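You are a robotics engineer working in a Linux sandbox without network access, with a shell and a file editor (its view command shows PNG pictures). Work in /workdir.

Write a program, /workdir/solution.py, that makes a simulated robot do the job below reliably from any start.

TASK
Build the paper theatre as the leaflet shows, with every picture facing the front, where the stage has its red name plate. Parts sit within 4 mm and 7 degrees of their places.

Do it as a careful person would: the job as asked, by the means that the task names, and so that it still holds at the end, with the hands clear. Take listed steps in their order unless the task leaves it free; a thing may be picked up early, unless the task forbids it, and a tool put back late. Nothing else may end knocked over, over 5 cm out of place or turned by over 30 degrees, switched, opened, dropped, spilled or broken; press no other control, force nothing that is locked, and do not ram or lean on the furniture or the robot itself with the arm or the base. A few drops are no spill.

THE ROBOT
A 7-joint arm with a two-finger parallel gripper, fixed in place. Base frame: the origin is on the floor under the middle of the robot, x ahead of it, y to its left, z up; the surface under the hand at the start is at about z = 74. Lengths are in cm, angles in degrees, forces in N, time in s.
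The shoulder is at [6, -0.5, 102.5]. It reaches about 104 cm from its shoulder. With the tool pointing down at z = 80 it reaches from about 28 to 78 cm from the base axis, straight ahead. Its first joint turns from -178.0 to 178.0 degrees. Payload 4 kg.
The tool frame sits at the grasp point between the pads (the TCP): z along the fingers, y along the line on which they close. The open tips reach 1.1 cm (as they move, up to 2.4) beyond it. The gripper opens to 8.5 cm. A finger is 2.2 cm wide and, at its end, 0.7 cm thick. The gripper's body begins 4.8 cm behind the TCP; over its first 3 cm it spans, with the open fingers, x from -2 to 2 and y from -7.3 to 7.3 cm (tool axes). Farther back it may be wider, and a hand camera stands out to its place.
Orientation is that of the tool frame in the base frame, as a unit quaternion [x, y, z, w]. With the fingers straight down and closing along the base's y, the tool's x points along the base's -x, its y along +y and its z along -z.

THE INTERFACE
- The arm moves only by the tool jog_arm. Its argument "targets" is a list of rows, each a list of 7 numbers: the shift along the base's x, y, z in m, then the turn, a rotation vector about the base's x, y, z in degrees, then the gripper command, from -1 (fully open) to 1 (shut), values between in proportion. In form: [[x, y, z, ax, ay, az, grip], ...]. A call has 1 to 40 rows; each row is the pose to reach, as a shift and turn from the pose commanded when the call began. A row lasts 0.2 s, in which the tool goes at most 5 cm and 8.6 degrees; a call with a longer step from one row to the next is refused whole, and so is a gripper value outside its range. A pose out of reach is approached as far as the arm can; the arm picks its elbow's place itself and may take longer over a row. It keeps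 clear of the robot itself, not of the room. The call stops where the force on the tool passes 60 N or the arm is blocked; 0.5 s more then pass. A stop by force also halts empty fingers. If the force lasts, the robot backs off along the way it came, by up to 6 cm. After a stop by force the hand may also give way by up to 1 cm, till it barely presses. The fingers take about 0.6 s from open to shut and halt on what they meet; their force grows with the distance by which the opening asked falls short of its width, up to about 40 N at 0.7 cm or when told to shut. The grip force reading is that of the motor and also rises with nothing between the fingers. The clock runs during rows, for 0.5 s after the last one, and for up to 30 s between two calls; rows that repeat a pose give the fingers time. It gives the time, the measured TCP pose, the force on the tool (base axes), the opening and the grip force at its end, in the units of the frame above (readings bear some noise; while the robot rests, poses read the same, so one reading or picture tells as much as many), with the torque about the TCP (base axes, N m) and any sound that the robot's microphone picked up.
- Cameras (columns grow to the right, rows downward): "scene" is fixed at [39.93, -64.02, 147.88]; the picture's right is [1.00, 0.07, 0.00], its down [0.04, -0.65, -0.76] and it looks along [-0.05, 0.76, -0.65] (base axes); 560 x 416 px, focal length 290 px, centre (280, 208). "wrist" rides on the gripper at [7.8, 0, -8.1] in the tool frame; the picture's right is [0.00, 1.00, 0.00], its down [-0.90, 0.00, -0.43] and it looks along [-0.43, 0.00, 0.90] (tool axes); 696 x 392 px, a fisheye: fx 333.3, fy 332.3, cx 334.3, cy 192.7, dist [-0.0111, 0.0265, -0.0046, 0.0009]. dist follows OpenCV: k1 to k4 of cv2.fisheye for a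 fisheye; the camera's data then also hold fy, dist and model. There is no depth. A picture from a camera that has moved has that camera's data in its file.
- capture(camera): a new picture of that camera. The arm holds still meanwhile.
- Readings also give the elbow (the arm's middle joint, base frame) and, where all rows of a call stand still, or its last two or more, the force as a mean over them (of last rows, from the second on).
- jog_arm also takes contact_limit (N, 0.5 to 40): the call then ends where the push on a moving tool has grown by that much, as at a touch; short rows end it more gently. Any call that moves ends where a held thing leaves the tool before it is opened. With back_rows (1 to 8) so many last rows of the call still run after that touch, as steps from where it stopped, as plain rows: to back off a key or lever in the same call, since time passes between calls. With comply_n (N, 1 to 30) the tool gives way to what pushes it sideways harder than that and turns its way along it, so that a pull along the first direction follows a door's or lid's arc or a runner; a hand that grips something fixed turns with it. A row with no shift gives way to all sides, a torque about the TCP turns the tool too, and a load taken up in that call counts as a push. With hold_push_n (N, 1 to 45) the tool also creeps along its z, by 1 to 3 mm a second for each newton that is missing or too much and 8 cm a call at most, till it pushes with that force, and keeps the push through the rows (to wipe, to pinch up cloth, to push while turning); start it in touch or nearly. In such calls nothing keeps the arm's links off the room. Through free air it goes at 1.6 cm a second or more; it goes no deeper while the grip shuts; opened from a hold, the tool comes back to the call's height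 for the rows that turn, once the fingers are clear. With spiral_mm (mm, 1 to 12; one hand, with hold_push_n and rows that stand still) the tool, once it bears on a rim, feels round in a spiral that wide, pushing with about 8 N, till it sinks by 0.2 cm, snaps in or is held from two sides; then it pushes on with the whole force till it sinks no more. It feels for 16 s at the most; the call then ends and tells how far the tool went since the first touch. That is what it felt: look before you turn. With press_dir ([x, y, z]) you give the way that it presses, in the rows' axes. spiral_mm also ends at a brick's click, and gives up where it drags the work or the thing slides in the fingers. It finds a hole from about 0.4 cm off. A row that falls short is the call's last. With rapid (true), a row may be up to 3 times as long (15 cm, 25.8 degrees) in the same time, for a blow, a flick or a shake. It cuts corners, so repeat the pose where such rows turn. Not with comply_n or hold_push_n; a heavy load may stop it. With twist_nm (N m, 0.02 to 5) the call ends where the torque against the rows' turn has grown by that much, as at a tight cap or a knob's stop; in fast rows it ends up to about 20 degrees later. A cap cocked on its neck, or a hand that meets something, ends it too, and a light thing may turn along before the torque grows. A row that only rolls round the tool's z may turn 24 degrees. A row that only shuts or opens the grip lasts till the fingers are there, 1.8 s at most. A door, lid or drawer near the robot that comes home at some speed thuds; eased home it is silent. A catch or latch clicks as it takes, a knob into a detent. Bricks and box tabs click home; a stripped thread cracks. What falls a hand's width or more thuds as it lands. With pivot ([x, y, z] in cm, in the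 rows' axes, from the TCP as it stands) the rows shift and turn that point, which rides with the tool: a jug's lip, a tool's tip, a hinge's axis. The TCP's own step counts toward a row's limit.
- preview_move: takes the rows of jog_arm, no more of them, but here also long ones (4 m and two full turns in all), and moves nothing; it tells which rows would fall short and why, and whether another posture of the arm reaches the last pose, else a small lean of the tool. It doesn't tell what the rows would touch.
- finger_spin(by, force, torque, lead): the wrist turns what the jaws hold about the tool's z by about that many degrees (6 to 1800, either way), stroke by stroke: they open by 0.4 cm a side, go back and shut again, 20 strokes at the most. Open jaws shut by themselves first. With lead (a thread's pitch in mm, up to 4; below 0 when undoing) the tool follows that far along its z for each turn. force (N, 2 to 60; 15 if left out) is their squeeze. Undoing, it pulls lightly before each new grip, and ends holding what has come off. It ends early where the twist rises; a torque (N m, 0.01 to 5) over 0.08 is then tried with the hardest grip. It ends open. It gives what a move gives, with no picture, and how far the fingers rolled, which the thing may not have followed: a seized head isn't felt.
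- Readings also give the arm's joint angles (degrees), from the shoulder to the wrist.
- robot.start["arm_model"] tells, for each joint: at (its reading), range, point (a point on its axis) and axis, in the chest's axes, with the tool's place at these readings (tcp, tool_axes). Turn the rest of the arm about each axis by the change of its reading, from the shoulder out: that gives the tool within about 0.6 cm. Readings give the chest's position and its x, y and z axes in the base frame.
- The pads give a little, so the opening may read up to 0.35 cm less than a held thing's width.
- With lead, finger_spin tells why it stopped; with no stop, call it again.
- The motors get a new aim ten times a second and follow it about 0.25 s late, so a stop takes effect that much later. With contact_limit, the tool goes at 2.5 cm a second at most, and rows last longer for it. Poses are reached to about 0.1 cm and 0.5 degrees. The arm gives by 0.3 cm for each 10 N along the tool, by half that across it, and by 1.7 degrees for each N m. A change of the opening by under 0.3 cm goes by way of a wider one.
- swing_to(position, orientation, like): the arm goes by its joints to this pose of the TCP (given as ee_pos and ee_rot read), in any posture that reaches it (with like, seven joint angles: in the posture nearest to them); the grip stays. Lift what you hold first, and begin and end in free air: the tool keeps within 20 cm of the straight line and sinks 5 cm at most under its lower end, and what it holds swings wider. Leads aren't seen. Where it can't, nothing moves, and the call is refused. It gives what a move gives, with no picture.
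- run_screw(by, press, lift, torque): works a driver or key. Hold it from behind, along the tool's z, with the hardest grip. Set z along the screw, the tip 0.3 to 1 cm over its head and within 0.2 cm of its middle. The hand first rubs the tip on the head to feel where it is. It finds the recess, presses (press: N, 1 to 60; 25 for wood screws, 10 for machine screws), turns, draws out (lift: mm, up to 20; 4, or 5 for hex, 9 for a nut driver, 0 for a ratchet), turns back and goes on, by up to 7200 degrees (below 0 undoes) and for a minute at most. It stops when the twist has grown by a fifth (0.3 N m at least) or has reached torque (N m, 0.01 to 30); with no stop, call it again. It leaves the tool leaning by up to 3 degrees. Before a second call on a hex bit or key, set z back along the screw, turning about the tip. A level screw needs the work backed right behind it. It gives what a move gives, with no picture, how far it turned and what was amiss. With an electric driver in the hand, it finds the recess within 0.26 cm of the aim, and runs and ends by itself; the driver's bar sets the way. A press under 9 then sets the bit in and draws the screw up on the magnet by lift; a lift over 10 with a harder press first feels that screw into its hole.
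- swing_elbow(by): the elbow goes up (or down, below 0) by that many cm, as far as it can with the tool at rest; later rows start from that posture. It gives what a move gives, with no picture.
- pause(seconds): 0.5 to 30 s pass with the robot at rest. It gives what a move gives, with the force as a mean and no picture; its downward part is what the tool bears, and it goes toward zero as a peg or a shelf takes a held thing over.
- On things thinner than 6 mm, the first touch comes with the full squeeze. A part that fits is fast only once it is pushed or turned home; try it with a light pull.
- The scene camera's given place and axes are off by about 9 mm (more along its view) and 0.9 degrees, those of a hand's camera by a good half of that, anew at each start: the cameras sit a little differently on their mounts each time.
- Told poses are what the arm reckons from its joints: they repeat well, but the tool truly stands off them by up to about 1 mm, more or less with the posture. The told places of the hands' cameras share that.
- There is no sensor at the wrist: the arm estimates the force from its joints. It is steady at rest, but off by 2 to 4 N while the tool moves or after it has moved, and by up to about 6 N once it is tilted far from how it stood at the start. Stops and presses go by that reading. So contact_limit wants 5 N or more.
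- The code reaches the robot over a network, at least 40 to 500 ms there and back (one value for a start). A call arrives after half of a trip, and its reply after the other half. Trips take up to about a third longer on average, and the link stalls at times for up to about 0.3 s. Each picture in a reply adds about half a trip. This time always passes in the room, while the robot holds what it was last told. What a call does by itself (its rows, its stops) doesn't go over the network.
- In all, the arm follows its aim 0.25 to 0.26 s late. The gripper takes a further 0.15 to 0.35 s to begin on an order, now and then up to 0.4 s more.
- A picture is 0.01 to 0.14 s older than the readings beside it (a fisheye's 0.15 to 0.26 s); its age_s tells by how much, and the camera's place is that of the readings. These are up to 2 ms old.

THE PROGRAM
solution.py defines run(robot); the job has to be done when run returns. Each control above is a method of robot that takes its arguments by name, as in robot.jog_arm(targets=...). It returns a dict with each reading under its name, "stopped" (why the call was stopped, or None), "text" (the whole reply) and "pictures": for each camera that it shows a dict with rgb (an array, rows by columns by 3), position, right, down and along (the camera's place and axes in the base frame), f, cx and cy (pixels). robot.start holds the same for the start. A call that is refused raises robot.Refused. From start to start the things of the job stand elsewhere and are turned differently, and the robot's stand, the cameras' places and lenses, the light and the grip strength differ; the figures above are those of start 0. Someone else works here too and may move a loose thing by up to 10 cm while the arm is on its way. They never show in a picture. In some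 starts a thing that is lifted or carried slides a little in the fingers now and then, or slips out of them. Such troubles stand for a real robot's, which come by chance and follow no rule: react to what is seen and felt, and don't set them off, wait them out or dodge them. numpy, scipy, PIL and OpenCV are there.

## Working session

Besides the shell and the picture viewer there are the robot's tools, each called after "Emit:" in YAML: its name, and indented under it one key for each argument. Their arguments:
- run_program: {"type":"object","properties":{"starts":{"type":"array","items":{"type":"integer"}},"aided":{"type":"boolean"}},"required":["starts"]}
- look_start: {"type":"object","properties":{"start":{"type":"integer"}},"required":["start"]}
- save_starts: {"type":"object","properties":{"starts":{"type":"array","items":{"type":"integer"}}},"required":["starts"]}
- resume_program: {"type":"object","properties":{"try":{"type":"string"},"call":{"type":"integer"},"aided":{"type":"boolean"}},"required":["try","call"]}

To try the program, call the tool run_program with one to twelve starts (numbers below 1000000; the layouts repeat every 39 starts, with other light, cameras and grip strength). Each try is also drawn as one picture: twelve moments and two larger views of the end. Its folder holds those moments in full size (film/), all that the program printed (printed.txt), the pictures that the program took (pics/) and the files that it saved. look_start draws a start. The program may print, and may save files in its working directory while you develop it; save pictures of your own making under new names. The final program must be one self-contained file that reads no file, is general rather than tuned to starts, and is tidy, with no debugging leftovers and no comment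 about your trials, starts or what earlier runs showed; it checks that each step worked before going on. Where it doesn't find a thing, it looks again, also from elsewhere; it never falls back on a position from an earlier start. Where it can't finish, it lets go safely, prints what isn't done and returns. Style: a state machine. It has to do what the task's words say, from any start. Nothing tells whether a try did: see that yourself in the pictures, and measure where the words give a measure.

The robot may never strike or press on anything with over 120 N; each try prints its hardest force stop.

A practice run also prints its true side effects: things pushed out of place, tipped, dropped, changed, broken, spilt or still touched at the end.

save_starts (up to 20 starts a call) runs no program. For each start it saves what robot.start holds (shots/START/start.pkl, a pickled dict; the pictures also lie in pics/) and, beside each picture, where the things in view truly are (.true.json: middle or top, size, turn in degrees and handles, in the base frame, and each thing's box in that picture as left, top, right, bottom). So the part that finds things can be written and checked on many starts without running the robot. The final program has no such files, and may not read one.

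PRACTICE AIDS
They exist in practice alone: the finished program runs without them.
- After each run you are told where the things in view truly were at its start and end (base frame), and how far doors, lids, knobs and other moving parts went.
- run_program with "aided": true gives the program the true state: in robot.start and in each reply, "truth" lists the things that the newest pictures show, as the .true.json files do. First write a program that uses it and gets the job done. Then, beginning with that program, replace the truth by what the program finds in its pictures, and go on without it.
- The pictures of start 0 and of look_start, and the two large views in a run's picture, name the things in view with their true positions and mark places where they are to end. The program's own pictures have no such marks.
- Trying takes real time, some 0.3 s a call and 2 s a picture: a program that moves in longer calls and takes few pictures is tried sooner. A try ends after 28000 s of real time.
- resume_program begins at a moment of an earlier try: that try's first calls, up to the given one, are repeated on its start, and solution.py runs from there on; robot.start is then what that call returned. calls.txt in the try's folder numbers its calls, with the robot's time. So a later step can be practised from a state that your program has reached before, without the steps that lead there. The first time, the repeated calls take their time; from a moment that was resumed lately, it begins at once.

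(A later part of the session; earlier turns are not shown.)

```bash
cd /workdir && cat src/a_core.py src/b_kit.py
```

```text
from collections import Counter
from functools import cache
from itertools import product

import cv2
import numpy as np
from scipy.ndimage import gaussian_filter1d, maximum_filter1d, uniform_filter1d
from scipy.spatial import cKDTree
from scipy.spatial.transform import Rotation

# ------------------------------------------------------------------ poses
# A pose is a 4 x 4 matrix.  Lengths are in cm, angles in degrees.


def pose(shift=(0, 0, 0), turn=(0, 0, 0)):
    """The pose with this shift and this rotation vector."""
    T = np.eye(4)
    T[:3, :3] = cv2.Rodrigues(np.radians(np.asarray(turn, float)))[0]
    T[:3, 3] = shift
    return T


def flat(x, y, z, yaw):
    return pose((x, y, z), (0, 0, yaw))


def inv(T):
    out = np.eye(4)
    out[:3, :3] = T[:3, :3].T
    out[:3, 3] = -T[:3, :3].T @ T[:3, 3]
    return out


def at(T, points):
    return np.asarray(points, float) @ T[:3, :3].T + T[:3, 3]


def turn_of(T):
    return Rotation.from_matrix(T[:3, :3]).as_rotvec(degrees=True)


def yaw_of(T):
    return float(np.degrees(np.arctan2(T[1, 0], T[0, 0])))


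def wrap(angle):
    return (angle + 180) % 360 - 180


def heading(angle):
    return np.array([np.cos(np.radians(angle)), np.sin(np.radians(angle))])


def unit(v):
    v = np.asarray(v, float)
    return v / (np.linalg.norm(v, axis=-1, keepdims=True) + 1e-12)


def bilinear(image, uv):
    """The image's values at these pixel places, for any shape of uv."""
    spots = np.asarray(uv, np.float32).reshape(-1, 2)
    count = len(spots)
    spots = np.pad(spots, ((0, -count % 512 + 512), (0, 0))).reshape(-1, 512, 2)
    values = cv2.remap(image, spots, None, cv2.INTER_LINEAR, borderMode=cv2.BORDER_REPLICATE)
    return values.reshape(-1, *image.shape[2:])[:count].reshape(np.shape(uv)[:-1] + image.shape[2:])


# ------------------------------------------------------------------ shapes


class Prism:
    """An outline in the x-z plane, drawn out along y and set at `place` in its owner's frame."""

    CELL = 0.05
    RIM = 2.0

    def __init__(self, outline, thickness, place=None):
        outline = np.array(outline, float)
        ahead = np.roll(outline, -1, 0)
        if np.sum(outline[:, 0] * ahead[:, 1] - ahead[:, 0] * outline[:, 1]) < 0:
            outline = outline[::-1]
        self.outline = outline
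        self.place = np.eye(4) if place is None else place
        self.low = np.insert(outline.min(0), 1, -thickness / 2)
        self.high = np.insert(outline.max(0), 1, thickness / 2)
        self.corners = np.array(list(product(*zip(self.low, self.high))))
        self.field = None if len(outline) == 4 else self._field()

    def _cells(self, xz):
        return (xz - self.low[::2] + self.RIM) / self.CELL

    def _field(self):
        columns, rows = np.ceil(self._cells(self.high[::2] + self.RIM)).astype(int) + 1
        mask = np.zeros((rows, columns), np.uint8)
        cv2.fillPoly(mask, [np.round(self._cells(self.outline) * 16).astype(np.int32)], 1, shift=4)
        outside, inside = (cv2.distanceTransform(m, cv2.DIST_L2, 5) for m in (1 - mask, mask))
        return (outside - inside) * self.CELL

    def inplane(self, points):
        """Signed distance of points from the outline, seen along y."""
        return bilinear(self.field, self._cells(points[..., ::2]))

    def distance(self, points):
        """Signed distance of points, given in the prism's own frame."""
        gaps = np.maximum(self.low - points, points - self.high)
        if self.field is not None:
            beyond = np.linalg.norm(np.maximum(gaps[..., ::2], 0), axis=-1)
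            inplane = self.inplane(points)
            gaps = np.stack([np.where(beyond > 0, np.maximum(inplane, beyond), inplane), gaps[..., 1]], -1)
        return np.linalg.norm(np.maximum(gaps, 0), axis=-1) + np.minimum(gaps.max(-1), 0)

    def blocks(self, eye, points, margin):
        """Which of the sight lines from the eye to the points pass through the prism."""
        span = points - eye
        span = np.where(np.abs(span) < 1e-9, 1e-9, span)
        a, b = (self.low - margin - eye) / span, (self.high + margin - eye) / span
        enter = np.maximum(np.minimum(a, b).max(1), 0)
        leave = np.minimum(np.maximum(a, b).min(1), 1 - (0.3 + 2 * margin) / np.linalg.norm(span, axis=1))
        hit = enter < leave
        if self.field is not None and hit.any():
            steps = enter[hit, None] + (leave - enter)[hit, None] * np.linspace(0, 1, 7)
            probes = eye + steps[..., None] * span[hit, None]
            hit[hit] = (self.inplane(probes) < margin).any(1)
        return hit

    def edges(self, step, faces_only=False):
        """Sample points of the edges, as rows for `line`."""
        rows = []
        corners = np.insert(self.outline, 1, 0, axis=1)
        sides = np.roll(corners, -1, 0) - corners
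        normals = unit(np.cross((0, -1, 0), -sides))
        for i, (corner, side, normal) in enumerate(zip(corners, sides, normals)):
            for y in (self.low[1], self.high[1]):
                start, face = corner + (0, y, 0), (0, np.sign(y), 0)
                rows.append(line(start, start + side, step, face, face if faces_only else normal))
            if not faces_only and np.cross(sides[i - 1], side)[1] < 0:
                rows.append(line(corner + (0, self.low[1], 0), corner + (0, self.high[1], 0), step,
                                 normal, normals[i - 1]))
        return shifted(self.place, np.concatenate(rows))


def box(x, y, z):
    """A block that spans these three ranges."""
    outline = [(x[0], z[0]), (x[1], z[0]), (x[1], z[1]), (x[0], z[1])]
    return Prism(outline, abs(y[1] - y[0]), pose((0, (y[0] + y[1]) / 2, 0)))


def line(start, end, step, face=(0, 0, 1), other_face=(0, 0, 1), groove=False):
    """Samples of an edge.  Each holds its place, its direction, the normals of the two faces
    that meet there, and whether it is a dark groove rather than a step in colour."""
    start, end = np.array(start, float), np.array(end, float)
    count = int(round(np.linalg.norm(end - start) / step))
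    rows = np.zeros((count, 5, 3))
    rows[:, 0] = start + (end - start) * (np.arange(count)[:, None] + 0.5) / max(count, 1)
    rows[:, 1], rows[:, 2], rows[:, 3], rows[:, 4] = unit(end - start), face, other_face, groove
    return rows


def shifted(T, edges):
    out = edges.copy()
    out[:, :4] = edges[:, :4] @ T[:3, :3].T
    out[:, 0] += T[:3, 3]
    return out


class Thing:
    """A rigid thing.  It stands in the room, or rides on a carrier (a board, the stage, the hand)."""

    def __init__(self, name, solids, edges):
        self.name, self.solids, self.edges = name, solids, edges
        self.carrier = None
        self.local = None

    @property
    def pose(self):
        if self.local is None or self.carrier is None:
            return self.local
        base = self.carrier.pose
        return None if base is None else base @ self.local

    def put(self, T, carrier=None):
        self.carrier = carrier
        self.local = T if carrier is None else inv(carrier.pose) @ T

    def placed_solids(self):
        return [(solid, self.pose @ solid.place) for solid in self.solids]


def top_of(thing):
    return at(thing.pose, thing.solids[0].corners)[:, 2].max()


# ------------------------------------------------------------------ the kit
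# Stage, boards and cards share their axes: x to the right as seen from the front, y to the
# back, z up.  A card's origin is the middle of its tab's lower edge.  A beam's origin is its
# middle, and its x runs from the end with the crest's slot to the far end.

TABLE_Z = 74.0
STAGE_SIZE = (20.8, 16.8, 2.6)
BOARD_SIZE = (24.0, 26.0, 0.8)
HOLDER_HEIGHT = 1.1
CARD_THICKNESS = 0.2
TAB = 1.4
WING_TOP = 12.4
BEAM_SIZE = (14.2, 1.2, 2.2)
BEAM_NOTCHES = (-5.7, 0.1, 2.9, 5.7)
BEAM_SLOT = -4.3
NOTCH_DEPTH = 1.0
SLOT_DEPTH = 0.85
CREST_TAB = 0.6
BEAM_X, BEAM_Y = 8.2, 1.3
LEAFLET_SIZE = (42.0, 30.6)
LEAFLET_SLOPE = 60.0
LEAFLET_PICTURES = [(-15.2, 22.2, 4.4), (-5.1, 21.8, 4.2), (5.1, 21.8, 4.4), (15.4, 22.2, 2.8), (-15.2, 13.3, 2.8),
                    (-5.1, 13.4, 3.0), (5.1, 13.3, 3.2), (15.3, 13.0, 2.8), (-15.2, 4.7, 2.9), (-2.6, 4.8, 3.6),
                    (12.7, 5.0, 4.3)]


def mirrored(half):
    return half + [(-x, z) for x, z in half[::-1] if x]


def tab_side(half_width):
    return [(half_width - 0.25, 0), (half_width, 0.25), (half_width, TAB)]


def tabbed(body, half_width):
    """The outline of a body, given from its right shoulder round to its left one, with its tab."""
    return tab_side(half_width) + body + [(-x, z) for x, z in tab_side(half_width)[::-1]]


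def flipped(outline):
    return [(-x, z) for x, z in outline]


def top_with_beam_seats(half_width):
    return [(half_width, 12.8), (9.15, 12.8), (8.9, WING_TOP), (7.5, WING_TOP), (7.25, 12.8)]


FOUNTAIN = tabbed(mirrored([(2.03, TAB), (2.03, 2.5), (1.9, 2.65), (1.88, 3.9), (1.7, 4.9), (1.35, 5.8),
                            (0.95, 6.45), (0.5, 6.78), (0, 6.88)]), 1.2)
ARMCHAIR = tabbed(mirrored([(1.72, TAB), (1.8, 2.25), (1.72, 2.65), (1.95, 3.15), (2.05, 4.05), (1.9, 4.5),
                            (1.52, 4.7), (1.48, 5.35), (1.2, 5.95), (0.65, 6.3), (0, 6.4)]), 1.2)
URN = tabbed(mirrored([(1.7, TAB), (1.7, 1.88), (0.6, 1.88), (0.5, 2.1), (1.1, 2.65), (1.35, 3.9), (1.7, 4.45),
                       (1.8, 5.05), (1.6, 5.65), (1.1, 6.1), (0.5, 6.3), (0, 6.35)]), 1.2)
DANCER = tabbed([(1.7, TAB), (1.7, 1.88), (0.3, 1.88), (0.3, 2.4), (1.25, 3.1), (1.2, 3.5), (0.95, 3.8)]
                + mirrored([(1.6, 4.05), (1.8, 4.45), (1.55, 4.85), (0.55, 5.15), (0.6, 5.9), (1.15, 6.65),
                            (0.6, 7.65), (0.3, 7.8)])
                + [(-0.45, 3.7), (-0.45, 1.88), (-1.7, 1.88), (-1.7, TAB)], 1.2)
LAMPS = [(x + 0.92 * np.cos(a), 2.83 + 0.92 * np.sin(a))
         for x in (5.4, 2.7, 0, -2.7, -5.4) for a in np.linspace(0.05, np.pi - 0.05, 6)]
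FOOTLIGHTS = tabbed([(6.6, TAB), (6.6, 2.88)] + LAMPS + [(-6.6, 2.88), (-6.6, TAB)], 4.5)
BACKDROP = tabbed(mirrored([(9.5, TAB)] + top_with_beam_seats(9.5)), 6.0)
TREE = tabbed([(1.6, TAB), (2.05, 2.0), (2.2, 2.7), (1.95, 3.4), (1.4, 3.85), (0.7, 3.98), (-0.2, 3.6), (-0.2, 5.8),
               (0.4, 6.1), (0.7, 6.7), (0.65, 7.25), (1.5, 7.7), (1.85, 8.5), (1.8, 9.25), (2.6, 9.75),
               (2.95, 10.7), (2.7, 11.65), (2.1, 12.2), (1.4, WING_TOP), (-2.22, WING_TOP), (-2.22, TAB)], 1.6)
COLUMN = tabbed([(1.62, TAB), (1.62, 2.8), (1.02, 2.8), (1.02, 10.2), (1.82, 11.2), (1.82, WING_TOP),
                 (-2.2, WING_TOP), (-2.2, TAB)], 1.6)
ARCH = mirrored([(3.0, 10.65), (5.5, 9.35), (6.8, 7.1), (6.8, TAB), (7.1, TAB), (7.1, 0.25), (7.35, 0), (9.05, 0),
                 (9.3, 0.25), (9.3, TAB), (9.8, TAB)] + top_with_beam_seats(9.8))
CREST = mirrored([(7.25, 0), (7.58, CREST_TAB), (9.4, CREST_TAB), (9.4, 2.1), (2.2, 3.8), (1.25, 4.8)])

# In the leaflet's order: name, outline, board, place on the board, length of its holder,
# place on the stage, and the middle and length of each of its slots there.
FIGURES, SCENERY = "figure board", "scenery board"
CARD_TABLE = [
    ("fountain", FOUNTAIN, FIGURES, (-1.0, -8.5), 3.6, (0.0, 4.2), [(0, 2.4)]),
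    ("armchair", ARMCHAIR, FIGURES, (-7.4, -8.5), 3.6, (-2.6, 1.4), [(0, 2.4)]),
    ("flower urn", URN, FIGURES, (-1.0, -2.5), 3.6, (2.6, 1.4), [(0, 2.4)]),
    ("footlights", FOOTLIGHTS, FIGURES, (-4.2, 3.5), 10.2, (0.0, -7.2), [(0, 9.0)]),
    ("dancer", DANCER, FIGURES, (-7.4, -2.5), 3.6, (0.0, -1.6), [(0, 2.4)]),
    ("backdrop", BACKDROP, SCENERY, (0.0, 10.2), 13.2, (0.0, 7.0), [(0, 12.0)]),
    ("left tree", TREE, SCENERY, (-5.5, -3.4), 4.4, (-7.2, 4.2), [(0, 3.2)]),
    ("right tree", flipped(TREE), SCENERY, (5.5, -3.4), 4.4, (7.2, 4.2), [(0, 3.2)]),
    ("left column", COLUMN, SCENERY, (-5.5, -10.2), 4.4, (-7.2, 1.4), [(0, 3.2)]),
    ("right column", flipped(COLUMN), SCENERY, (5.5, -10.2), 4.4, (7.2, 1.4), [(0, 3.2)]),
    ("arch", ARCH, SCENERY, (0.0, 3.4), 19.8, (0.0, -4.4), [(-8.2, 2.2), (8.2, 2.2)]),
    ("crest", CREST, FIGURES, (0.0, 10.0), 12.0, (0.0, BEAM_Y + BEAM_SLOT), []),
]
BEAM_Z = STAGE_SIZE[2] - TAB + WING_TOP - NOTCH_DEPTH + BEAM_SIZE[2] / 2


def slab(size):
    return box((-size[0] / 2, size[0] / 2), (-size[1] / 2, size[1] / 2), (0, size[2]))


class Slot:
    """A slot that holds a card upright.  `floor` is the pose of the middle of its floor on its carrier."""

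    def __init__(self, x, y, top, length, depth):
        self.floor, self.length, self.depth = pose((x, y, top - depth)), length + 0.1, depth
        self.groove = line((x - length / 2 + 0.2, y, top - 0.12), (x + length / 2 - 0.2, y, top - 0.12), 0.4, groove=True)


def make_card(name, outline, board, rack, holder, seat, tabs):
    solid = Prism(outline, CARD_THICKNESS)
    edges = solid.edges(0.45, faces_only=True)
    card = Thing(name, [solid], edges[edges[:, 0, 2] > TAB + 0.05])
    card.outline = solid.edges(0.3, faces_only=True)
    card.faces = [pose((0, side * CARD_THICKNESS / 2, 0), (-90 * side, 0, 0)) for side in (-1, 1)]
    card.symmetric = np.allclose(sorted(solid.outline[:, 0]), sorted(-solid.outline[:, 0]))
    grid = np.array(list(product(np.arange(-10, 10, 0.25), [0], np.arange(0, 13, 0.25))))
    card.spots = grid[solid.inplane(grid) < -0.2]
    card.board = board
    card.rack = pose((*rack, BOARD_SIZE[2]))
    card.holder = box((rack[0] - holder / 2, rack[0] + holder / 2), (rack[1] - 0.81, rack[1] + 0.81),
                      (BOARD_SIZE[2], BOARD_SIZE[2] + HOLDER_HEIGHT))
    card.rack_slots = [Slot(rack[0] + x, rack[1], BOARD_SIZE[2] + HOLDER_HEIGHT, length, HOLDER_HEIGHT)
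                       for x, length in tabs or [(0, holder)]]
    card.seat_slots = [Slot(seat[0] + x, seat[1], STAGE_SIZE[2], length, TAB) for x, length in tabs]
    card.seat = pose((*seat, STAGE_SIZE[2] - TAB if tabs else BEAM_Z + BEAM_SIZE[2] / 2 - SLOT_DEPTH - CREST_TAB))
    card.seat_depth = TAB if tabs else SLOT_DEPTH
    return card


def make_beam(name):
    end, side, top = np.array(BEAM_SIZE) / 2
    block = box((-end, end), (-side, side), (-top, top))
    edges = block.edges(0.1)
    beam = Thing(name, [block], edges[(np.abs(edges[:, 1, 0]) < 0.5) | (np.arange(len(edges)) % 4 == 0)])
    cuts = [(x, -1, NOTCH_DEPTH) for x in BEAM_NOTCHES] + [(BEAM_SLOT, 1, SLOT_DEPTH)]
    grooves = [line((x, y * side, z * (top - 0.3)), (x, y * side, z * (top - depth + 0.1)), 0.1, (0, y, 0), (0, y, 0), True)
               for x, z, depth in cuts for y in (-1, 1)]
    grooves += [line((x, 0.2 - side, z * (top - 0.1)), (x, side - 0.2, z * (top - 0.1)), 0.1, (0, 0, z), (0, 0, z), True)
                for x, z, depth in cuts]
    beam.grooves, beam.slot = np.concatenate(grooves), grooves[-1]
    beam.outline = block.edges(0.3)
    beam.faces = [pose((0, 0, top)), pose((0, -side, 0), (90, 0, 0))]
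    return beam


def make_leaflet(margin=1.2):
    """The leaflet with a margin round it.  Its origin is the middle of its lower edge, on the table."""
    width, height = LEAFLET_SIZE
    side = width / 2 + margin
    outline = [(-side, 0), (side, 0), (side, height + margin), (-side, height + margin)]
    return Thing("leaflet", [Prism(outline, 2 * margin, pose(turn=(LEAFLET_SLOPE - 90, 0, 0)))], None)


class World:
    """What the robot believes about the things of the job."""

    def __init__(self):
        self.cards = [make_card(*row) for row in CARD_TABLE]
        self.card = {card.name: card for card in self.cards}
        self.crest = self.card["crest"]
        self.stage = Thing("stage", [slab(STAGE_SIZE)], slab(STAGE_SIZE).edges(0.4))
        self.boards = {}
        for name in (FIGURES, SCENERY):
            own = [card for card in self.cards if card.board == name]
            solids = [slab(BOARD_SIZE)] + [card.holder for card in own]
            board = self.boards[name] = Thing(name, solids, np.concatenate([s.edges(0.6) for s in solids]))
            for card in own:
                card.board = card.carrier = board
                card.local = card.rack
        self.beams = [make_beam("first beam"), make_beam("second beam")]
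        self.leaflet = make_leaflet()
        self.table = Thing("table", [], None)
        self.table.put(np.eye(4))
        self.slabs, self.parts = [self.stage, *self.boards.values()], self.cards + self.beams
        self.things = [*self.slabs, *self.parts, self.leaflet]

    def slots(self):
        """Every slot, with its carrier and the card that it is meant for."""
        return [(slot, carrier, card) for card in self.cards
                for carrier, slots in ((self.stage, card.seat_slots), (card.board, card.rack_slots)) for slot in slots]

    def solids(self, but=()):
        return [pair for thing in self.things if thing.pose is not None and thing not in but
                for pair in thing.placed_solids()]

    def riders(self, thing):
        return [other for other in self.things if other.carrier is thing]

    def hiders(self, thing):
        """A function that gives all solids as they would stand with this thing at a pose."""
        riders = self.riders(thing)
        others = self.solids(but=[thing, *riders])
        own = [(solid, solid.place) for solid in thing.solids]
        own += [(solid, rider.local @ solid.place) for rider in riders for solid in rider.solids]
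        return lambda T: others + [(solid, T @ place) for solid, place in own]

    def edges(self, thing):
        """The edges that show where the stage or a board is, in its own frame."""
        rows = [thing.edges] + [shifted(rider.local, rider.edges) for rider in self.riders(thing)]
        if thing is self.stage:
            rows += [slot.groove for card in self.cards if card.carrier is not thing for slot in card.seat_slots]
        return np.concatenate(rows)


# ------------------------------------------------------------------ the hand

FULL_OPENING = 8.53


def tip_reach(opening):
    """How far the finger tips stand beyond the TCP."""
    return 2.4 - 1.3 * (opening / FULL_OPENING) ** 2.2


PALM = ((-2.0, 2.0), (-4.0, 4.0), (-9.0, -4.8))
WRIST_BLOCKS = [((-4.2, 4.2), (-4.2, 4.2), (-24.0, -8.0)), ((3.0, 10.0), (-2.0, 2.0), (-12.0, -7.0)),
                ((3.0, 8.8), (-4.8, 4.8), (-18.0, -13.0)), ((-6.2, -3.0), (-2.0, 2.0), (-13.0, -8.0))]


def finger_blocks(opening):
    """Both fingers with their links, as blocks in the tool frame: ranges of x, y and z."""
    half, tip = opening / 2, tip_reach(opening)
    knuckles = np.linspace((half + 2.55, tip - 5.1), (5.55 + 0.08 * opening, -6.3 - 0.28 * opening), 4)
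    blocks = [((-1.1, 1.1), (half, half + 0.7), (tip - 1.2, tip)), ((-1.1, 1.1), (half, half + 1.25), (tip - 4.6, tip - 0.9))]
    blocks += [((-1.9, 1.9), (y - 2.5, y + 0.7), (z - 1.3, z + 0.7)) for y, z in knuckles]
    return blocks + [(x, (-y[1], -y[0]), z) for x, y, z in blocks]
```

```bash
cd /workdir && cat src/c_vision.py src/d_arm.py
```

```text
# ------------------------------------------------------------------ seeing


def told_mount():
    """The wrist camera's nominal pose in the tool frame."""
    T = pose((7.78, 0, -8.1))
    T[:3, :3] = np.array([(0, 1, 0), (-0.90269, 0, -0.4303), (-0.4303, 0, 0.90269)]).T
    return T


def told_tool_axes(picture):
    """The tool's axes as the camera's data give them, which is finer than the readings do."""
    axes = np.array([picture["right"], picture["down"], picture["along"]], float).T
    return Rotation.from_matrix(axes @ told_mount()[:3, :3].T).as_matrix()


class View:
    """A picture of the wrist camera.  `mount` is shared by all views and gets calibrated."""

    def __init__(self, picture, tool, opening, mount):
        self.lens, self.tool, self.opening, self.mount = picture, tool, opening, mount
        rgb = picture["rgb"].astype(np.float32)
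        self.rgb = rgb * (200 / max(np.percentile(rgb.max(2), 85), 30))
        pixels = self.rgb[::4, ::4].reshape(-1, 3)
        palest = pixels.min(1)
        self.white = pixels[palest >= np.percentile(palest, 92)].mean(0)
        self.hand = [(block, tool @ block.place) for block in
                     (box(*ranges) for ranges in [PALM, *finger_blocks(opening)])]

    @property
    def camera(self):
        return self.tool @ self.mount

    def project(self, points, camera=None):
        p = at(inv(self.camera if camera is None else camera), points)
        radius = np.hypot(p[..., 0], p[..., 1]) + 1e-9
        angle = np.minimum(np.arctan2(radius, p[..., 2]), 1.5)
        bent = angle * np.polyval([*np.asarray(self.lens["dist"])[::-1], 1], angle ** 2) / radius
        return np.stack([self.lens["f"] * bent * p[..., 0] + self.lens["cx"],
                         self.lens["fy"] * bent * p[..., 1] + self.lens["cy"]], -1)

    def rays(self, uv):
        """The directions, in the base frame, in which these pixels look."""
        spot = (uv - (self.lens["cx"], self.lens["cy"])) / (self.lens["f"], self.lens["fy"])
        angles = np.linspace(0, 1.5, 300)
        bent = angles * np.polyval([*np.asarray(self.lens["dist"])[::-1], 1], angles ** 2)
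        angle = np.interp(np.linalg.norm(spot, axis=-1, keepdims=True), bent, angles)
        return np.concatenate([unit(spot) * np.sin(angle), np.cos(angle)], -1) @ self.camera[:3, :3].T

    def shows(self, points, solids=(), margin=0.08):
        """Which of these points are in the picture and hidden by neither the hand nor the solids.
        With None for the solids, the hand hides nothing either."""
        uv = self.project(points)
        rows, columns = self.rgb.shape[:2]
        seen = (uv > 4).all(1) & (uv < (columns - 5, rows - 5)).all(1)
        seen &= np.hypot(uv[:, 0] - self.lens["cx"], uv[:, 1] - self.lens["cy"]) < 1.04 * self.lens["f"]
        eye = self.camera[:3, 3]
        for group, gap in ((self.hand, 0.25), (solids, margin)) if solids is not None else ():
            for solid, T in group:
                if seen.any():
                    back = inv(T)
                    seen[seen] = ~solid.blocks(at(back, eye), at(back, points[seen]), gap)
        return seen

    def colours(self, points):
        return bilinear(self.rgb, self.project(points))


class Trace:
    """The model edges that one view shows, and how strong an edge the picture has beside each."""

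    STEP = 0.5

    def __init__(self, view, edges, T, solids, reach):
        placed = shifted(T, edges)
        sight = unit(view.camera[:3, 3] - placed[:, 0])
        facing = np.maximum((sight * placed[:, 2]).sum(1), (sight * placed[:, 3]).sum(1)) > 0.12
        keep = facing & (np.abs((sight * placed[:, 1]).sum(1)) < 0.96)
        keep[keep] = view.shows(placed[keep, 0], solids)
        self.view, self.edges, placed = view, edges[keep], placed[keep]
        self.uv = view.project(placed[:, 0])
        along = unit(view.project(placed[:, 0] + 0.01 * placed[:, 1]) - self.uv)
        self.normal = along[:, ::-1] * (-1, 1)
        pad = 8
        offsets = np.arange(-round(reach / self.STEP) - pad, round(reach / self.STEP) + pad + 1) * self.STEP
        spots = self.uv[:, None] + offsets[:, None] * self.normal[:, None]
        profile = sum(bilinear(view.rgb, spots + k * along[:, None]) for k in (-1.5, -0.5, 0.5, 1.5)) / 4
        steps = np.linalg.norm(gaussian_filter1d(profile, 1.4, axis=1, order=1), axis=2)
        grooves = 3 * np.maximum(gaussian_filter1d(profile.mean(2), 3.0, axis=1, order=2), 0)
        self.strength = np.where(self.edges[:, 4, :1] > 0, grooves, steps)[:, pad:-pad]
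        self.offsets = offsets[pad:-pad]

    def peaks(self):
        """For each sample: how far off the picture's edge lies (pixels), and how clear it is (0 to 1)."""
        s = self.strength
        crest = (s[:, 1:-1] >= s[:, :-2]) & (s[:, 1:-1] > s[:, 2:])
        nearness = np.exp(-0.5 * (self.offsets[1:-1] / self.offsets[-1]) ** 2 * 2)
        best = (np.sqrt(s[:, 1:-1]) * crest * nearness).argmax(1)
        row = np.arange(len(s))
        a, b, c = s[row, best], s[row, best + 1], s[row, best + 2]
        offset = self.offsets[best + 1] + np.clip(0.5 * (a - c) / np.minimum(a - 2 * b + c, -1e-6), -1, 1) * self.STEP
        return offset, crest[row, best] * b ** 2 / (b ** 2 + 3.0 ** 2)

    def slide(self, T, camera=None):
        """How far each sample moves across its edge if the thing stood at T (pixels)."""
        return ((self.view.project(at(T, self.edges[:, 0]), camera) - self.uv) * self.normal).sum(1)


def nudged(T, change):
    return T @ pose(change[:3], change[3:])


def robust_step(jacobian, offset, clarity, spread, drift, scale):
    """The change that best explains the offsets.  `spread` is what is expected of each
    unknown beforehand (0 keeps it fixed) and `drift` how far it has gone already."""
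    free = spread > 0
    J, prior = jacobian[:, free], 1 / spread[free] ** 2
    change = np.zeros(J.shape[1])
    for width in scale * np.array([2, 1.5, 1, 1, 1]):
        weight = clarity / (1 + ((offset - J @ change) / width) ** 2) ** 2
        information = J.T @ (J * weight[:, None]) + np.diag(prior)
        change = np.linalg.solve(information, J.T @ (weight * offset) - prior * drift[free])
    full = np.zeros(len(spread))
    full[free] = change
    return full


class Fit:
    """A pose found in pictures.  `match` is the share of the `count` edge samples in view that agree
    with it, and `support` that share among those which tell its place along x, y and z."""

    def __init__(self, T, match=0.0, count=0, support=(0, 0, 0)):
        self.pose, self.match, self.count, self.support = T, match, count, support


FLAT = (1.0, 1.0, 0, 0, 0, 3.0)


def level_spread(T, rise=0.0, tilt=0.0):
    """Like FLAT, for a thing that lies on any of its faces and may be a little raised or tilted."""
    up = np.abs(T[2, :3]) > 0.75
    return np.concatenate([np.where(up, rise, 1.0), np.where(up, 3.0, tilt)])


def seek(edges, T, views, solids, shift, turn):
    """The pose, within this shift and turn on the table, at which most edges meet the picture's."""
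    about = lambda x, y, yaw: pose(T[:3, 3] + (x, y, 0)) @ pose(turn=(0, 0, yaw)) @ pose(-T[:3, 3]) @ T
    pixel = min(np.linalg.norm(view.camera[:3, 3] - T[:3, 3]) for view in views) / views[0].lens["f"]
    size = np.linalg.norm(edges[:, 0], axis=1).max()
    cell = max(1.5 * pixel, shift / 10)
    grid = np.stack(np.meshgrid(*(np.linspace(-span, span, 2 * int(np.ceil(span / step)) + 1) for span, step in
                                  ((shift, cell), (shift, cell), (turn, np.degrees(1.4 * cell / size))))), -1)
    grid = grid.reshape(-1, 3).astype(np.float32)
    total = np.zeros(len(grid), np.float32)
    for view in views:
        trace = Trace(view, edges[::1 + len(edges) // 900], T, solids, 1.3 * (shift + size * np.radians(turn)) / pixel)
        if not len(trace.uv):
            continue
        score = trace.strength / (trace.strength + 5.0)
        score = maximum_filter1d(score - uniform_filter1d(score, 21, axis=1), int(2 * cell / pixel) | 1, axis=1)
        slopes = np.array([trace.slide(about(*step)) / 0.05 for step in 0.05 * np.eye(3)], np.float32)
        index = np.clip(grid @ slopes / Trace.STEP + score.shape[1] / 2, 0, score.shape[1] - 1).astype(np.int32)
        total += score[np.arange(len(score)), index].sum(1)
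    return about(*grid[total.argmax()])


def fit(edges, T, views, solids, spread=FLAT, reaches=(5, 3, 2)):
    """Brings the model's edges onto the pictures', starting from the pose T.
    `solids` is a function that gives what may hide them while the thing stands at a pose."""
    spread, drift = np.array(spread, float), np.zeros(6)
    for reach in reaches:
        traces = [Trace(view, edges, T, solids(T), reach) for view in views]
        traces = [trace for trace in traces if len(trace.uv)]
        if sum(len(trace.uv) for trace in traces) < 8:
            return Fit(T)
        offset, clarity = np.concatenate([trace.peaks() for trace in traces], 1)
        jacobian = np.array([np.concatenate([trace.slide(nudged(T, step)) for trace in traces]) / 0.02
                             for step in 0.02 * np.eye(6)]).T
        change = robust_step(jacobian, offset, clarity, spread, drift, reach / 2.2)
        T, drift = nudged(T, change), drift + change
    agree = clarity * (np.abs(offset - jacobian @ change) < 1.0)
    leverage = jacobian[:, :3] ** 2
    return Fit(T, agree.mean(), len(agree), agree @ leverage / (leverage.sum(0) + 1e-9))


FINGER_GAP = line((1.1, 0, -0.6), (1.1, 0, 2.0), 0.05, (1, 0, 0), (1, 0, 0), groove=True)


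def calibrate(mount, edges, T, views, solids):
    """Adjusts the camera's mount, in place, till all views agree on the thing's pose and on where
    the shut fingers meet.  Each view may be a little off its told pose.  Gives the thing's pose."""
    alone = [max((fit(edges, seek(edges, pose((0, 0, z)) @ T, [view], [], 2.0, 3.0), [view], solids,
                      (1, 1, 1, 0.5, 0.5, 2), (7, 5, 3, 2)) for z in (-1.4, 0, 1.4)), key=lambda own: own.match)
             for view in views]
    traces = [Trace(view, edges, own.pose, solids(own.pose), 2) for view, own in zip(views, alone) if own.match > 0.45]
    if len(traces) < 5:
        return Fit(T)
    views = [trace.view for trace in traces]
    spread = np.array([*FLAT, 1.0, 1.0, 1.0, 0.6, 0.6, 0.6] + [0.06] * 6 * len(views))
    drift, steps = np.zeros(len(spread)), 0.02 * np.eye(6)
    for scale in (20, 8, 3, 1.5, 1, 0.9, 0.9):
        offset, clarity, jacobian = [], [], []
        for i, view in enumerate(views):
            own = Trace(view, edges, T, solids(T), 2.5) if scale <= 1 else traces[i]
            gap = [Trace(view, FINGER_GAP, view.tool, None, 4)] if scale <= 1 and view.opening < 0.1 else []
            for trace, place in zip([own] + gap, (T, view.tool)):
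                now, (found, clear) = trace.slide(place), trace.peaks()
                rows = np.zeros((len(now), len(spread)))
                rows[:, 6:12] = np.array([trace.slide(place, nudged(view.camera, step)) - now for step in steps]).T / 0.02
                if trace is own:
                    rows[:, :6] = np.array([trace.slide(nudged(T, step)) - now for step in steps]).T / 0.02
                    rows[:, 12 + 6 * i:18 + 6 * i] = rows[:, 6:12]
                offset, clarity, jacobian = offset + [found - now], clarity + [clear], jacobian + [rows]
        offset, clarity, jacobian = map(np.concatenate, (offset, clarity, jacobian))
        change = robust_step(jacobian, offset, clarity, spread, drift, scale)
        T, drift = nudged(T, change[:6]), drift + change
        mount[:] = nudged(mount, change[6:12])
        for view, slip in zip(views, change[12:].reshape(-1, 6)):
            view.tool = nudged(view.camera, slip) @ inv(mount)
    agree = clarity * (np.abs(offset - jacobian @ change) < 1.0)
    return Fit(T, agree.mean(), len(agree))


def woodiness(colours):
    """High on the yellow wood of stage and boards, low on the table.  Colours are relative to white."""
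    yellow = np.log(colours[..., :2].mean(-1) / colours[..., 2])
    return np.clip((yellow - 0.06) / 0.3, 0, 1) * np.clip(colours[..., 0] / 0.25 - 0.6, 0, 1)


def beam_look(colours):
    """High on things that are darker than what lies on both sides of them, the more so if narrow and reddish."""
    red, green, blue = np.moveaxis(np.log(colours), -1, 0)
    strokes = [cv2.line(np.zeros((49, 49), np.uint8), 24 - end, 24 + end, 1)
               for end in np.round([24 * heading(angle) for angle in range(0, 180, 12)]).astype(int)]
    near = cv2.morphologyEx(green, cv2.MORPH_CLOSE, cv2.getStructuringElement(cv2.MORPH_ELLIPSE, (13, 13)))
    far = np.max([cv2.morphologyEx(green, cv2.MORPH_CLOSE, stroke) for stroke in strokes], axis=0)
    dark = np.clip((near - green) / 0.6, 0, 1) + np.clip((far - green) / 0.6, 0, 1) * np.clip((far + 0.6) / 0.3, 0, 1)
    return dark / 2 * np.clip(0.35 + (red - green - 0.4 * (green - blue)) / 0.15, 0.2, 1)


class Plan:
    """A feature of the views' colours, laid flat on a level plane, for coarse searches."""

    SCALE = 2.5
    LOW, HIGH = np.array([-15.0, -75.0]), np.array([110.0, 95.0])

    def __init__(self, views, z, feature, solids=()):
        x, y = np.meshgrid(*(np.arange(low, high, 1 / self.SCALE) for low, high in zip(self.LOW, self.HIGH)))
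        points = np.stack([x, y, np.full(x.shape, z)], -1)
        total, weights = np.zeros(x.shape, np.float32), np.zeros(x.shape, np.float32)
        for view in views:
            colours = bilinear(cv2.GaussianBlur(view.rgb, (0, 0), 0.8), view.project(points)) / view.white + 0.02
            coarse = points[::2, ::2]
            seen = view.shows(coarse.reshape(-1, 3), solids).reshape(coarse.shape[:2])
            weight = seen * unit(view.camera[:3, 3] - coarse)[..., 2] ** 6
            weight = cv2.resize(weight.astype(np.float32), x.shape[::-1], interpolation=cv2.INTER_NEAREST)
            total += weight * feature(colours)
            weights += weight
        self.seen = (weights > 0.02).astype(np.float32)
        self.value = self.seen * total / (weights + 1e-9)

    def rectangles(self, size, band, count):
        """Places (score, x, y, yaw) where the feature steps down across all of a rectangle's outline."""
        reach = int((np.hypot(*size) / 2 + band) * self.SCALE) + 1
        x, y = np.meshgrid(*[np.arange(-reach, reach + 1) / self.SCALE] * 2)

        def mean(image, kernel):
            return cv2.filter2D(image, -1, kernel / kernel.sum(), borderType=cv2.BORDER_CONSTANT)

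        best, best_yaw = np.zeros_like(self.value), np.zeros_like(self.value)
        for yaw in np.arange(0, 180, 4.0):
            c, s = np.cos(np.radians(yaw)), np.sin(np.radians(yaw))
            gap = np.maximum(np.abs(c * x + s * y) - size[0] / 2, np.abs(c * y - s * x) - size[1] / 2)
            inner, outer = (np.clip((band / 2 - np.abs(gap + side * band / 2)) * self.SCALE + 0.5, 0, 1)
                            .astype(np.float32) for side in (1, -1))
            share = [np.maximum(mean(self.seen, kernel), 1e-3) for kernel in (inner, outer)]
            score = mean(self.value, inner) / share[0] - mean(self.value, outer) / share[1]
            score *= np.clip(share[0] * 2 - 0.8, 0, 1) * np.clip(share[1] * 3 - 0.6, 0, 1)
            best_yaw[score > best] = yaw
            best = np.maximum(best, score)
        found = []
        while len(found) < count and best.max() > 0.05:
            row, column = np.unravel_index(best.argmax(), best.shape)
            found.append((best[row, column], *(self.LOW + np.array([column, row]) / self.SCALE), best_yaw[row, column]))
            centre, radius = (int(column), int(row)), int(min(4.0, size[1] + 0.3) * self.SCALE)
            stretch = radius if size[1] > 4 else int(size[0] / 3 * self.SCALE)
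            cv2.ellipse(best, centre, (stretch, radius), float(best_yaw[row, column]), 0, 360, 0, -1)
        return found


# ------------------------------------------------------------------ the arm

DOWN = pose(turn=(0, 180, 0))
SHOULDER = np.array([5.96, -0.54, 102.48])
WRIST_BACK = 30.95
UPPER_ARM, FOREARM = 42.07, 31.44
REACH = 72.9


def tool_pose(place, yaw, lean=(0, 0)):
    """The tool pointing down, turned by yaw, with its tip then swung toward the level vector `lean`."""
    return pose(place, (lean[1], -lean[0], 0)) @ pose(turn=(0, 0, yaw)) @ DOWN


def lean_and_yaw(T):
    level = T[:2, 2]
    lean = unit(level) * np.degrees(np.arctan2(np.linalg.norm(level), -T[2, 2]))
    return lean, yaw_of(pose(turn=(-lean[1], lean[0], 0)) @ T @ DOWN)


def raised(T, height):
    return pose((0, 0, height)) @ T


def wrist_of(T):
    """The wrist's place as seen from the shoulder."""
    return T[:3, 3] - WRIST_BACK * T[:3, 2] - SHOULDER


def bearing(T):
    x, y, _ = wrist_of(T)
    return float(np.degrees(np.arctan2(y, x)))


def joints_for(T):
    """The joint angles that reach this pose with the elbow up."""
    wrist = wrist_of(T)
    span = min(np.linalg.norm(wrist), UPPER_ARM + FOREARM - 1e-3)
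    corner = lambda a, b, opposite: np.degrees(np.arccos(np.clip((a * a + b * b - opposite ** 2) / (2 * a * b), -1, 1)))
    shoulder = np.degrees(np.arctan2(np.hypot(*wrist[:2]), wrist[2])) - corner(UPPER_ARM, span, FOREARM)
    elbow = 180 - corner(UPPER_ARM, FOREARM, span)
    R = (inv(pose(turn=(0, 0, bearing(T))) @ pose(turn=(0, shoulder + elbow, 0))) @ T)[:3, :3]
    twist, bend, roll = np.degrees([np.arctan2(R[1, 2], R[0, 2]), np.arccos(np.clip(R[2, 2], -1, 1)),
                                    np.arctan2(R[2, 1], -R[2, 0])])
    return [float(angle) for angle in (bearing(T), shoulder, 0, elbow, -twist, bend, wrap(180 - roll))]


def strain(T):
    """How awkward this pose is for the arm; infinite where it is out of reach."""
    _, _, _, elbow, twist, bend, roll = joints_for(T)
    total = 0.0
    for value, easy, limit in ((np.linalg.norm(wrist_of(T)), 69.5, REACH), (elbow, 125, 140), (bend, 100, 113),
                               (-bend, -35, -14), (abs(twist), 60, 110), (abs(roll), 145, 169)):
        if value > limit:
            return np.inf
        total += 2 * (max(value - easy, 0) / (limit - easy)) ** 2
    return total


def within_reach(T, spare=0.0):
    """This pose with the tool leant outward as far as the arm needs it to be."""
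    outward = unit(T[:2, 3] - SHOULDER[:2])
    for _ in range(60):
        if np.linalg.norm(wrist_of(T)) <= REACH + 0.2 - spare and joints_for(T)[5] <= 114 - 5 * spare:
            break
        T = pose(T[:3, 3], (0.75 * outward[1], -0.75 * outward[0], 0)) @ pose(-T[:3, 3]) @ T
    return T


def plumb_line(T, height):
    """Poses from this one straight up to a height of the TCP."""
    rise = height - T[2, 3]
    parts = np.linspace(0, rise, int(rise / 4.4) + 2)[1:] if rise > 0 else []
    return [within_reach(raised(T, part), min(part / 15, 0.7)) for part in parts]


def turned_like(T, place):
    """The tool pointing down at a place, with the yaw that it has at T or the nearest that the last joint allows."""
    level = tool_pose(place, lean_and_yaw(T)[1])
    roll = joints_for(T)[6] + wrap(joints_for(level)[6] - joints_for(T)[6])
    return level @ pose(turn=(0, 0, roll - np.clip(roll, -160, 160)))


class Blocked(Exception):
    """The arm met something, or fell short of its goal."""


class Slipped(Exception):
    """The held thing has left the fingers."""


class Arm:
    """Moves the tool between poses and keeps the last readings."""

    DEAD_BAND = 0.45

    def __init__(self, robot):
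        self.robot, self.reading = robot, robot.start
        self.opening = FULL_OPENING
        self.held_width = None
        self.mount = told_mount()

    @property
    def pose(self):
        T = pose(self.reading["ee_pos"])
        T[:3, :3] = Rotation.from_quat(self.reading["ee_rot"]).as_matrix()
        return T

    @property
    def width(self):
        return self.reading["width"]

    def take(self, reading):
        """Keeps a reply, and checks that what was held is still there."""
        self.reading = reading
        if self.held_width and (self.width < 0.45 * self.held_width or "left the tool" in (reading["stopped"] or "")):
            self.held_width = None
            raise Slipped()

    def look(self):
        picture = self.robot.capture(camera="wrist")["pictures"]["wrist"]
        tool = self.pose
        tool[:3, :3] = told_tool_axes(picture)
        return View(picture, tool, self.width, self.mount)

    def path(self, goals, step, turn_step):
        """Poses on the way through the goals, rolling the way round that the last joint allows."""
        poses, here = [], self.pose
        for goal in goals:
            (lean, yaw), (new_lean, new_yaw) = lean_and_yaw(here), lean_and_yaw(goal)
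            turn = wrap(new_yaw - yaw)
            if abs(turn) > 12 or np.linalg.norm(goal[:3, 3] - here[:3, 3]) > 8:
                roll = joints_for(goal)[6] - joints_for(here)[6] + wrap(bearing(goal) - bearing(here))
                turn = roll + wrap(turn - roll)
            shift, sway = goal[:3, 3] - here[:3, 3], new_lean - lean
            swept = np.hypot(turn, np.linalg.norm(sway)) * (1 + np.linalg.norm([lean, new_lean], axis=1).max() / 250)
            count = int(np.ceil(max(np.linalg.norm(shift) / step, swept / turn_step, 1e-3)))
            poses += [tool_pose(here[:3, 3] + share * shift, yaw + share * turn, lean + share * sway)
                      for share in np.arange(1, count + 1) / count]
            here = goal
        return poses

    def jog(self, poses, **options):
        """Runs through these poses and tells whether nothing stopped the tool."""
        origin, grip = self.pose, 1 - 2 * self.opening / FULL_OPENING
        for first in range(0, len(poses), 40):
            part = poses[first:first + 40]
            rows = [[*((T[:3, 3] - origin[:3, 3]) / 100).tolist(), *turn_of(T @ inv(origin)).tolist(), grip] for T in part]
            self.take(self.robot.jog_arm(targets=rows, **options))
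            origin = part[-1]
            if self.reading["stopped"]:
                return False
            if np.linalg.norm(self.pose[:3, 3] - origin[:3, 3]) > 1.5:
                raise Blocked()
        return True

    def move(self, *goals, step=4.5):
        """Goes through the goals in free air, and comes to rest."""
        poses = self.path(goals, step, 8.0)
        if not self.jog(poses + poses[-1:] * 2):
            raise Blocked()

    def feel(self, *goals, limit=10.0, step=0.5):
        """Goes slowly through the goals, and tells whether it got there without a touch."""
        poses = self.path(goals, step, 4.0)
        return self.jog(poses + poses[-1:], contact_limit=limit)

    def followable(self, goal, point):
        """The goal without a turn too small for the joints to follow, but with this point of the tool in its place."""
        if np.linalg.norm(turn_of(goal @ inv(self.pose))) < self.DEAD_BAND:
            return pose(at(goal, point) - at(self.pose, point)) @ self.pose
        return goal

    def set_fingers(self, *openings):
        """Brings the fingers to these openings, one after the other."""
        self.opening = float(min(openings[-1], FULL_OPENING))
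        rows = [[0.0] * 6 + [float(1 - 2 * min(opening / FULL_OPENING, 1))] for opening in openings]
        self.take(self.robot.jog_arm(targets=rows))

    def swing(self, T):
        """Goes to a pose in free air, into the posture with the elbow up."""
        self.take(self.robot.swing_to(position=T[:3, 3].tolist(), like=joints_for(T),
                                      orientation=Rotation.from_matrix(T[:3, :3]).as_quat().tolist()))

    def lift_elbow(self):
        if abs(self.reading["joint angles"][2]) > 30:
            self.take(self.robot.swing_elbow(by=15.0))
```

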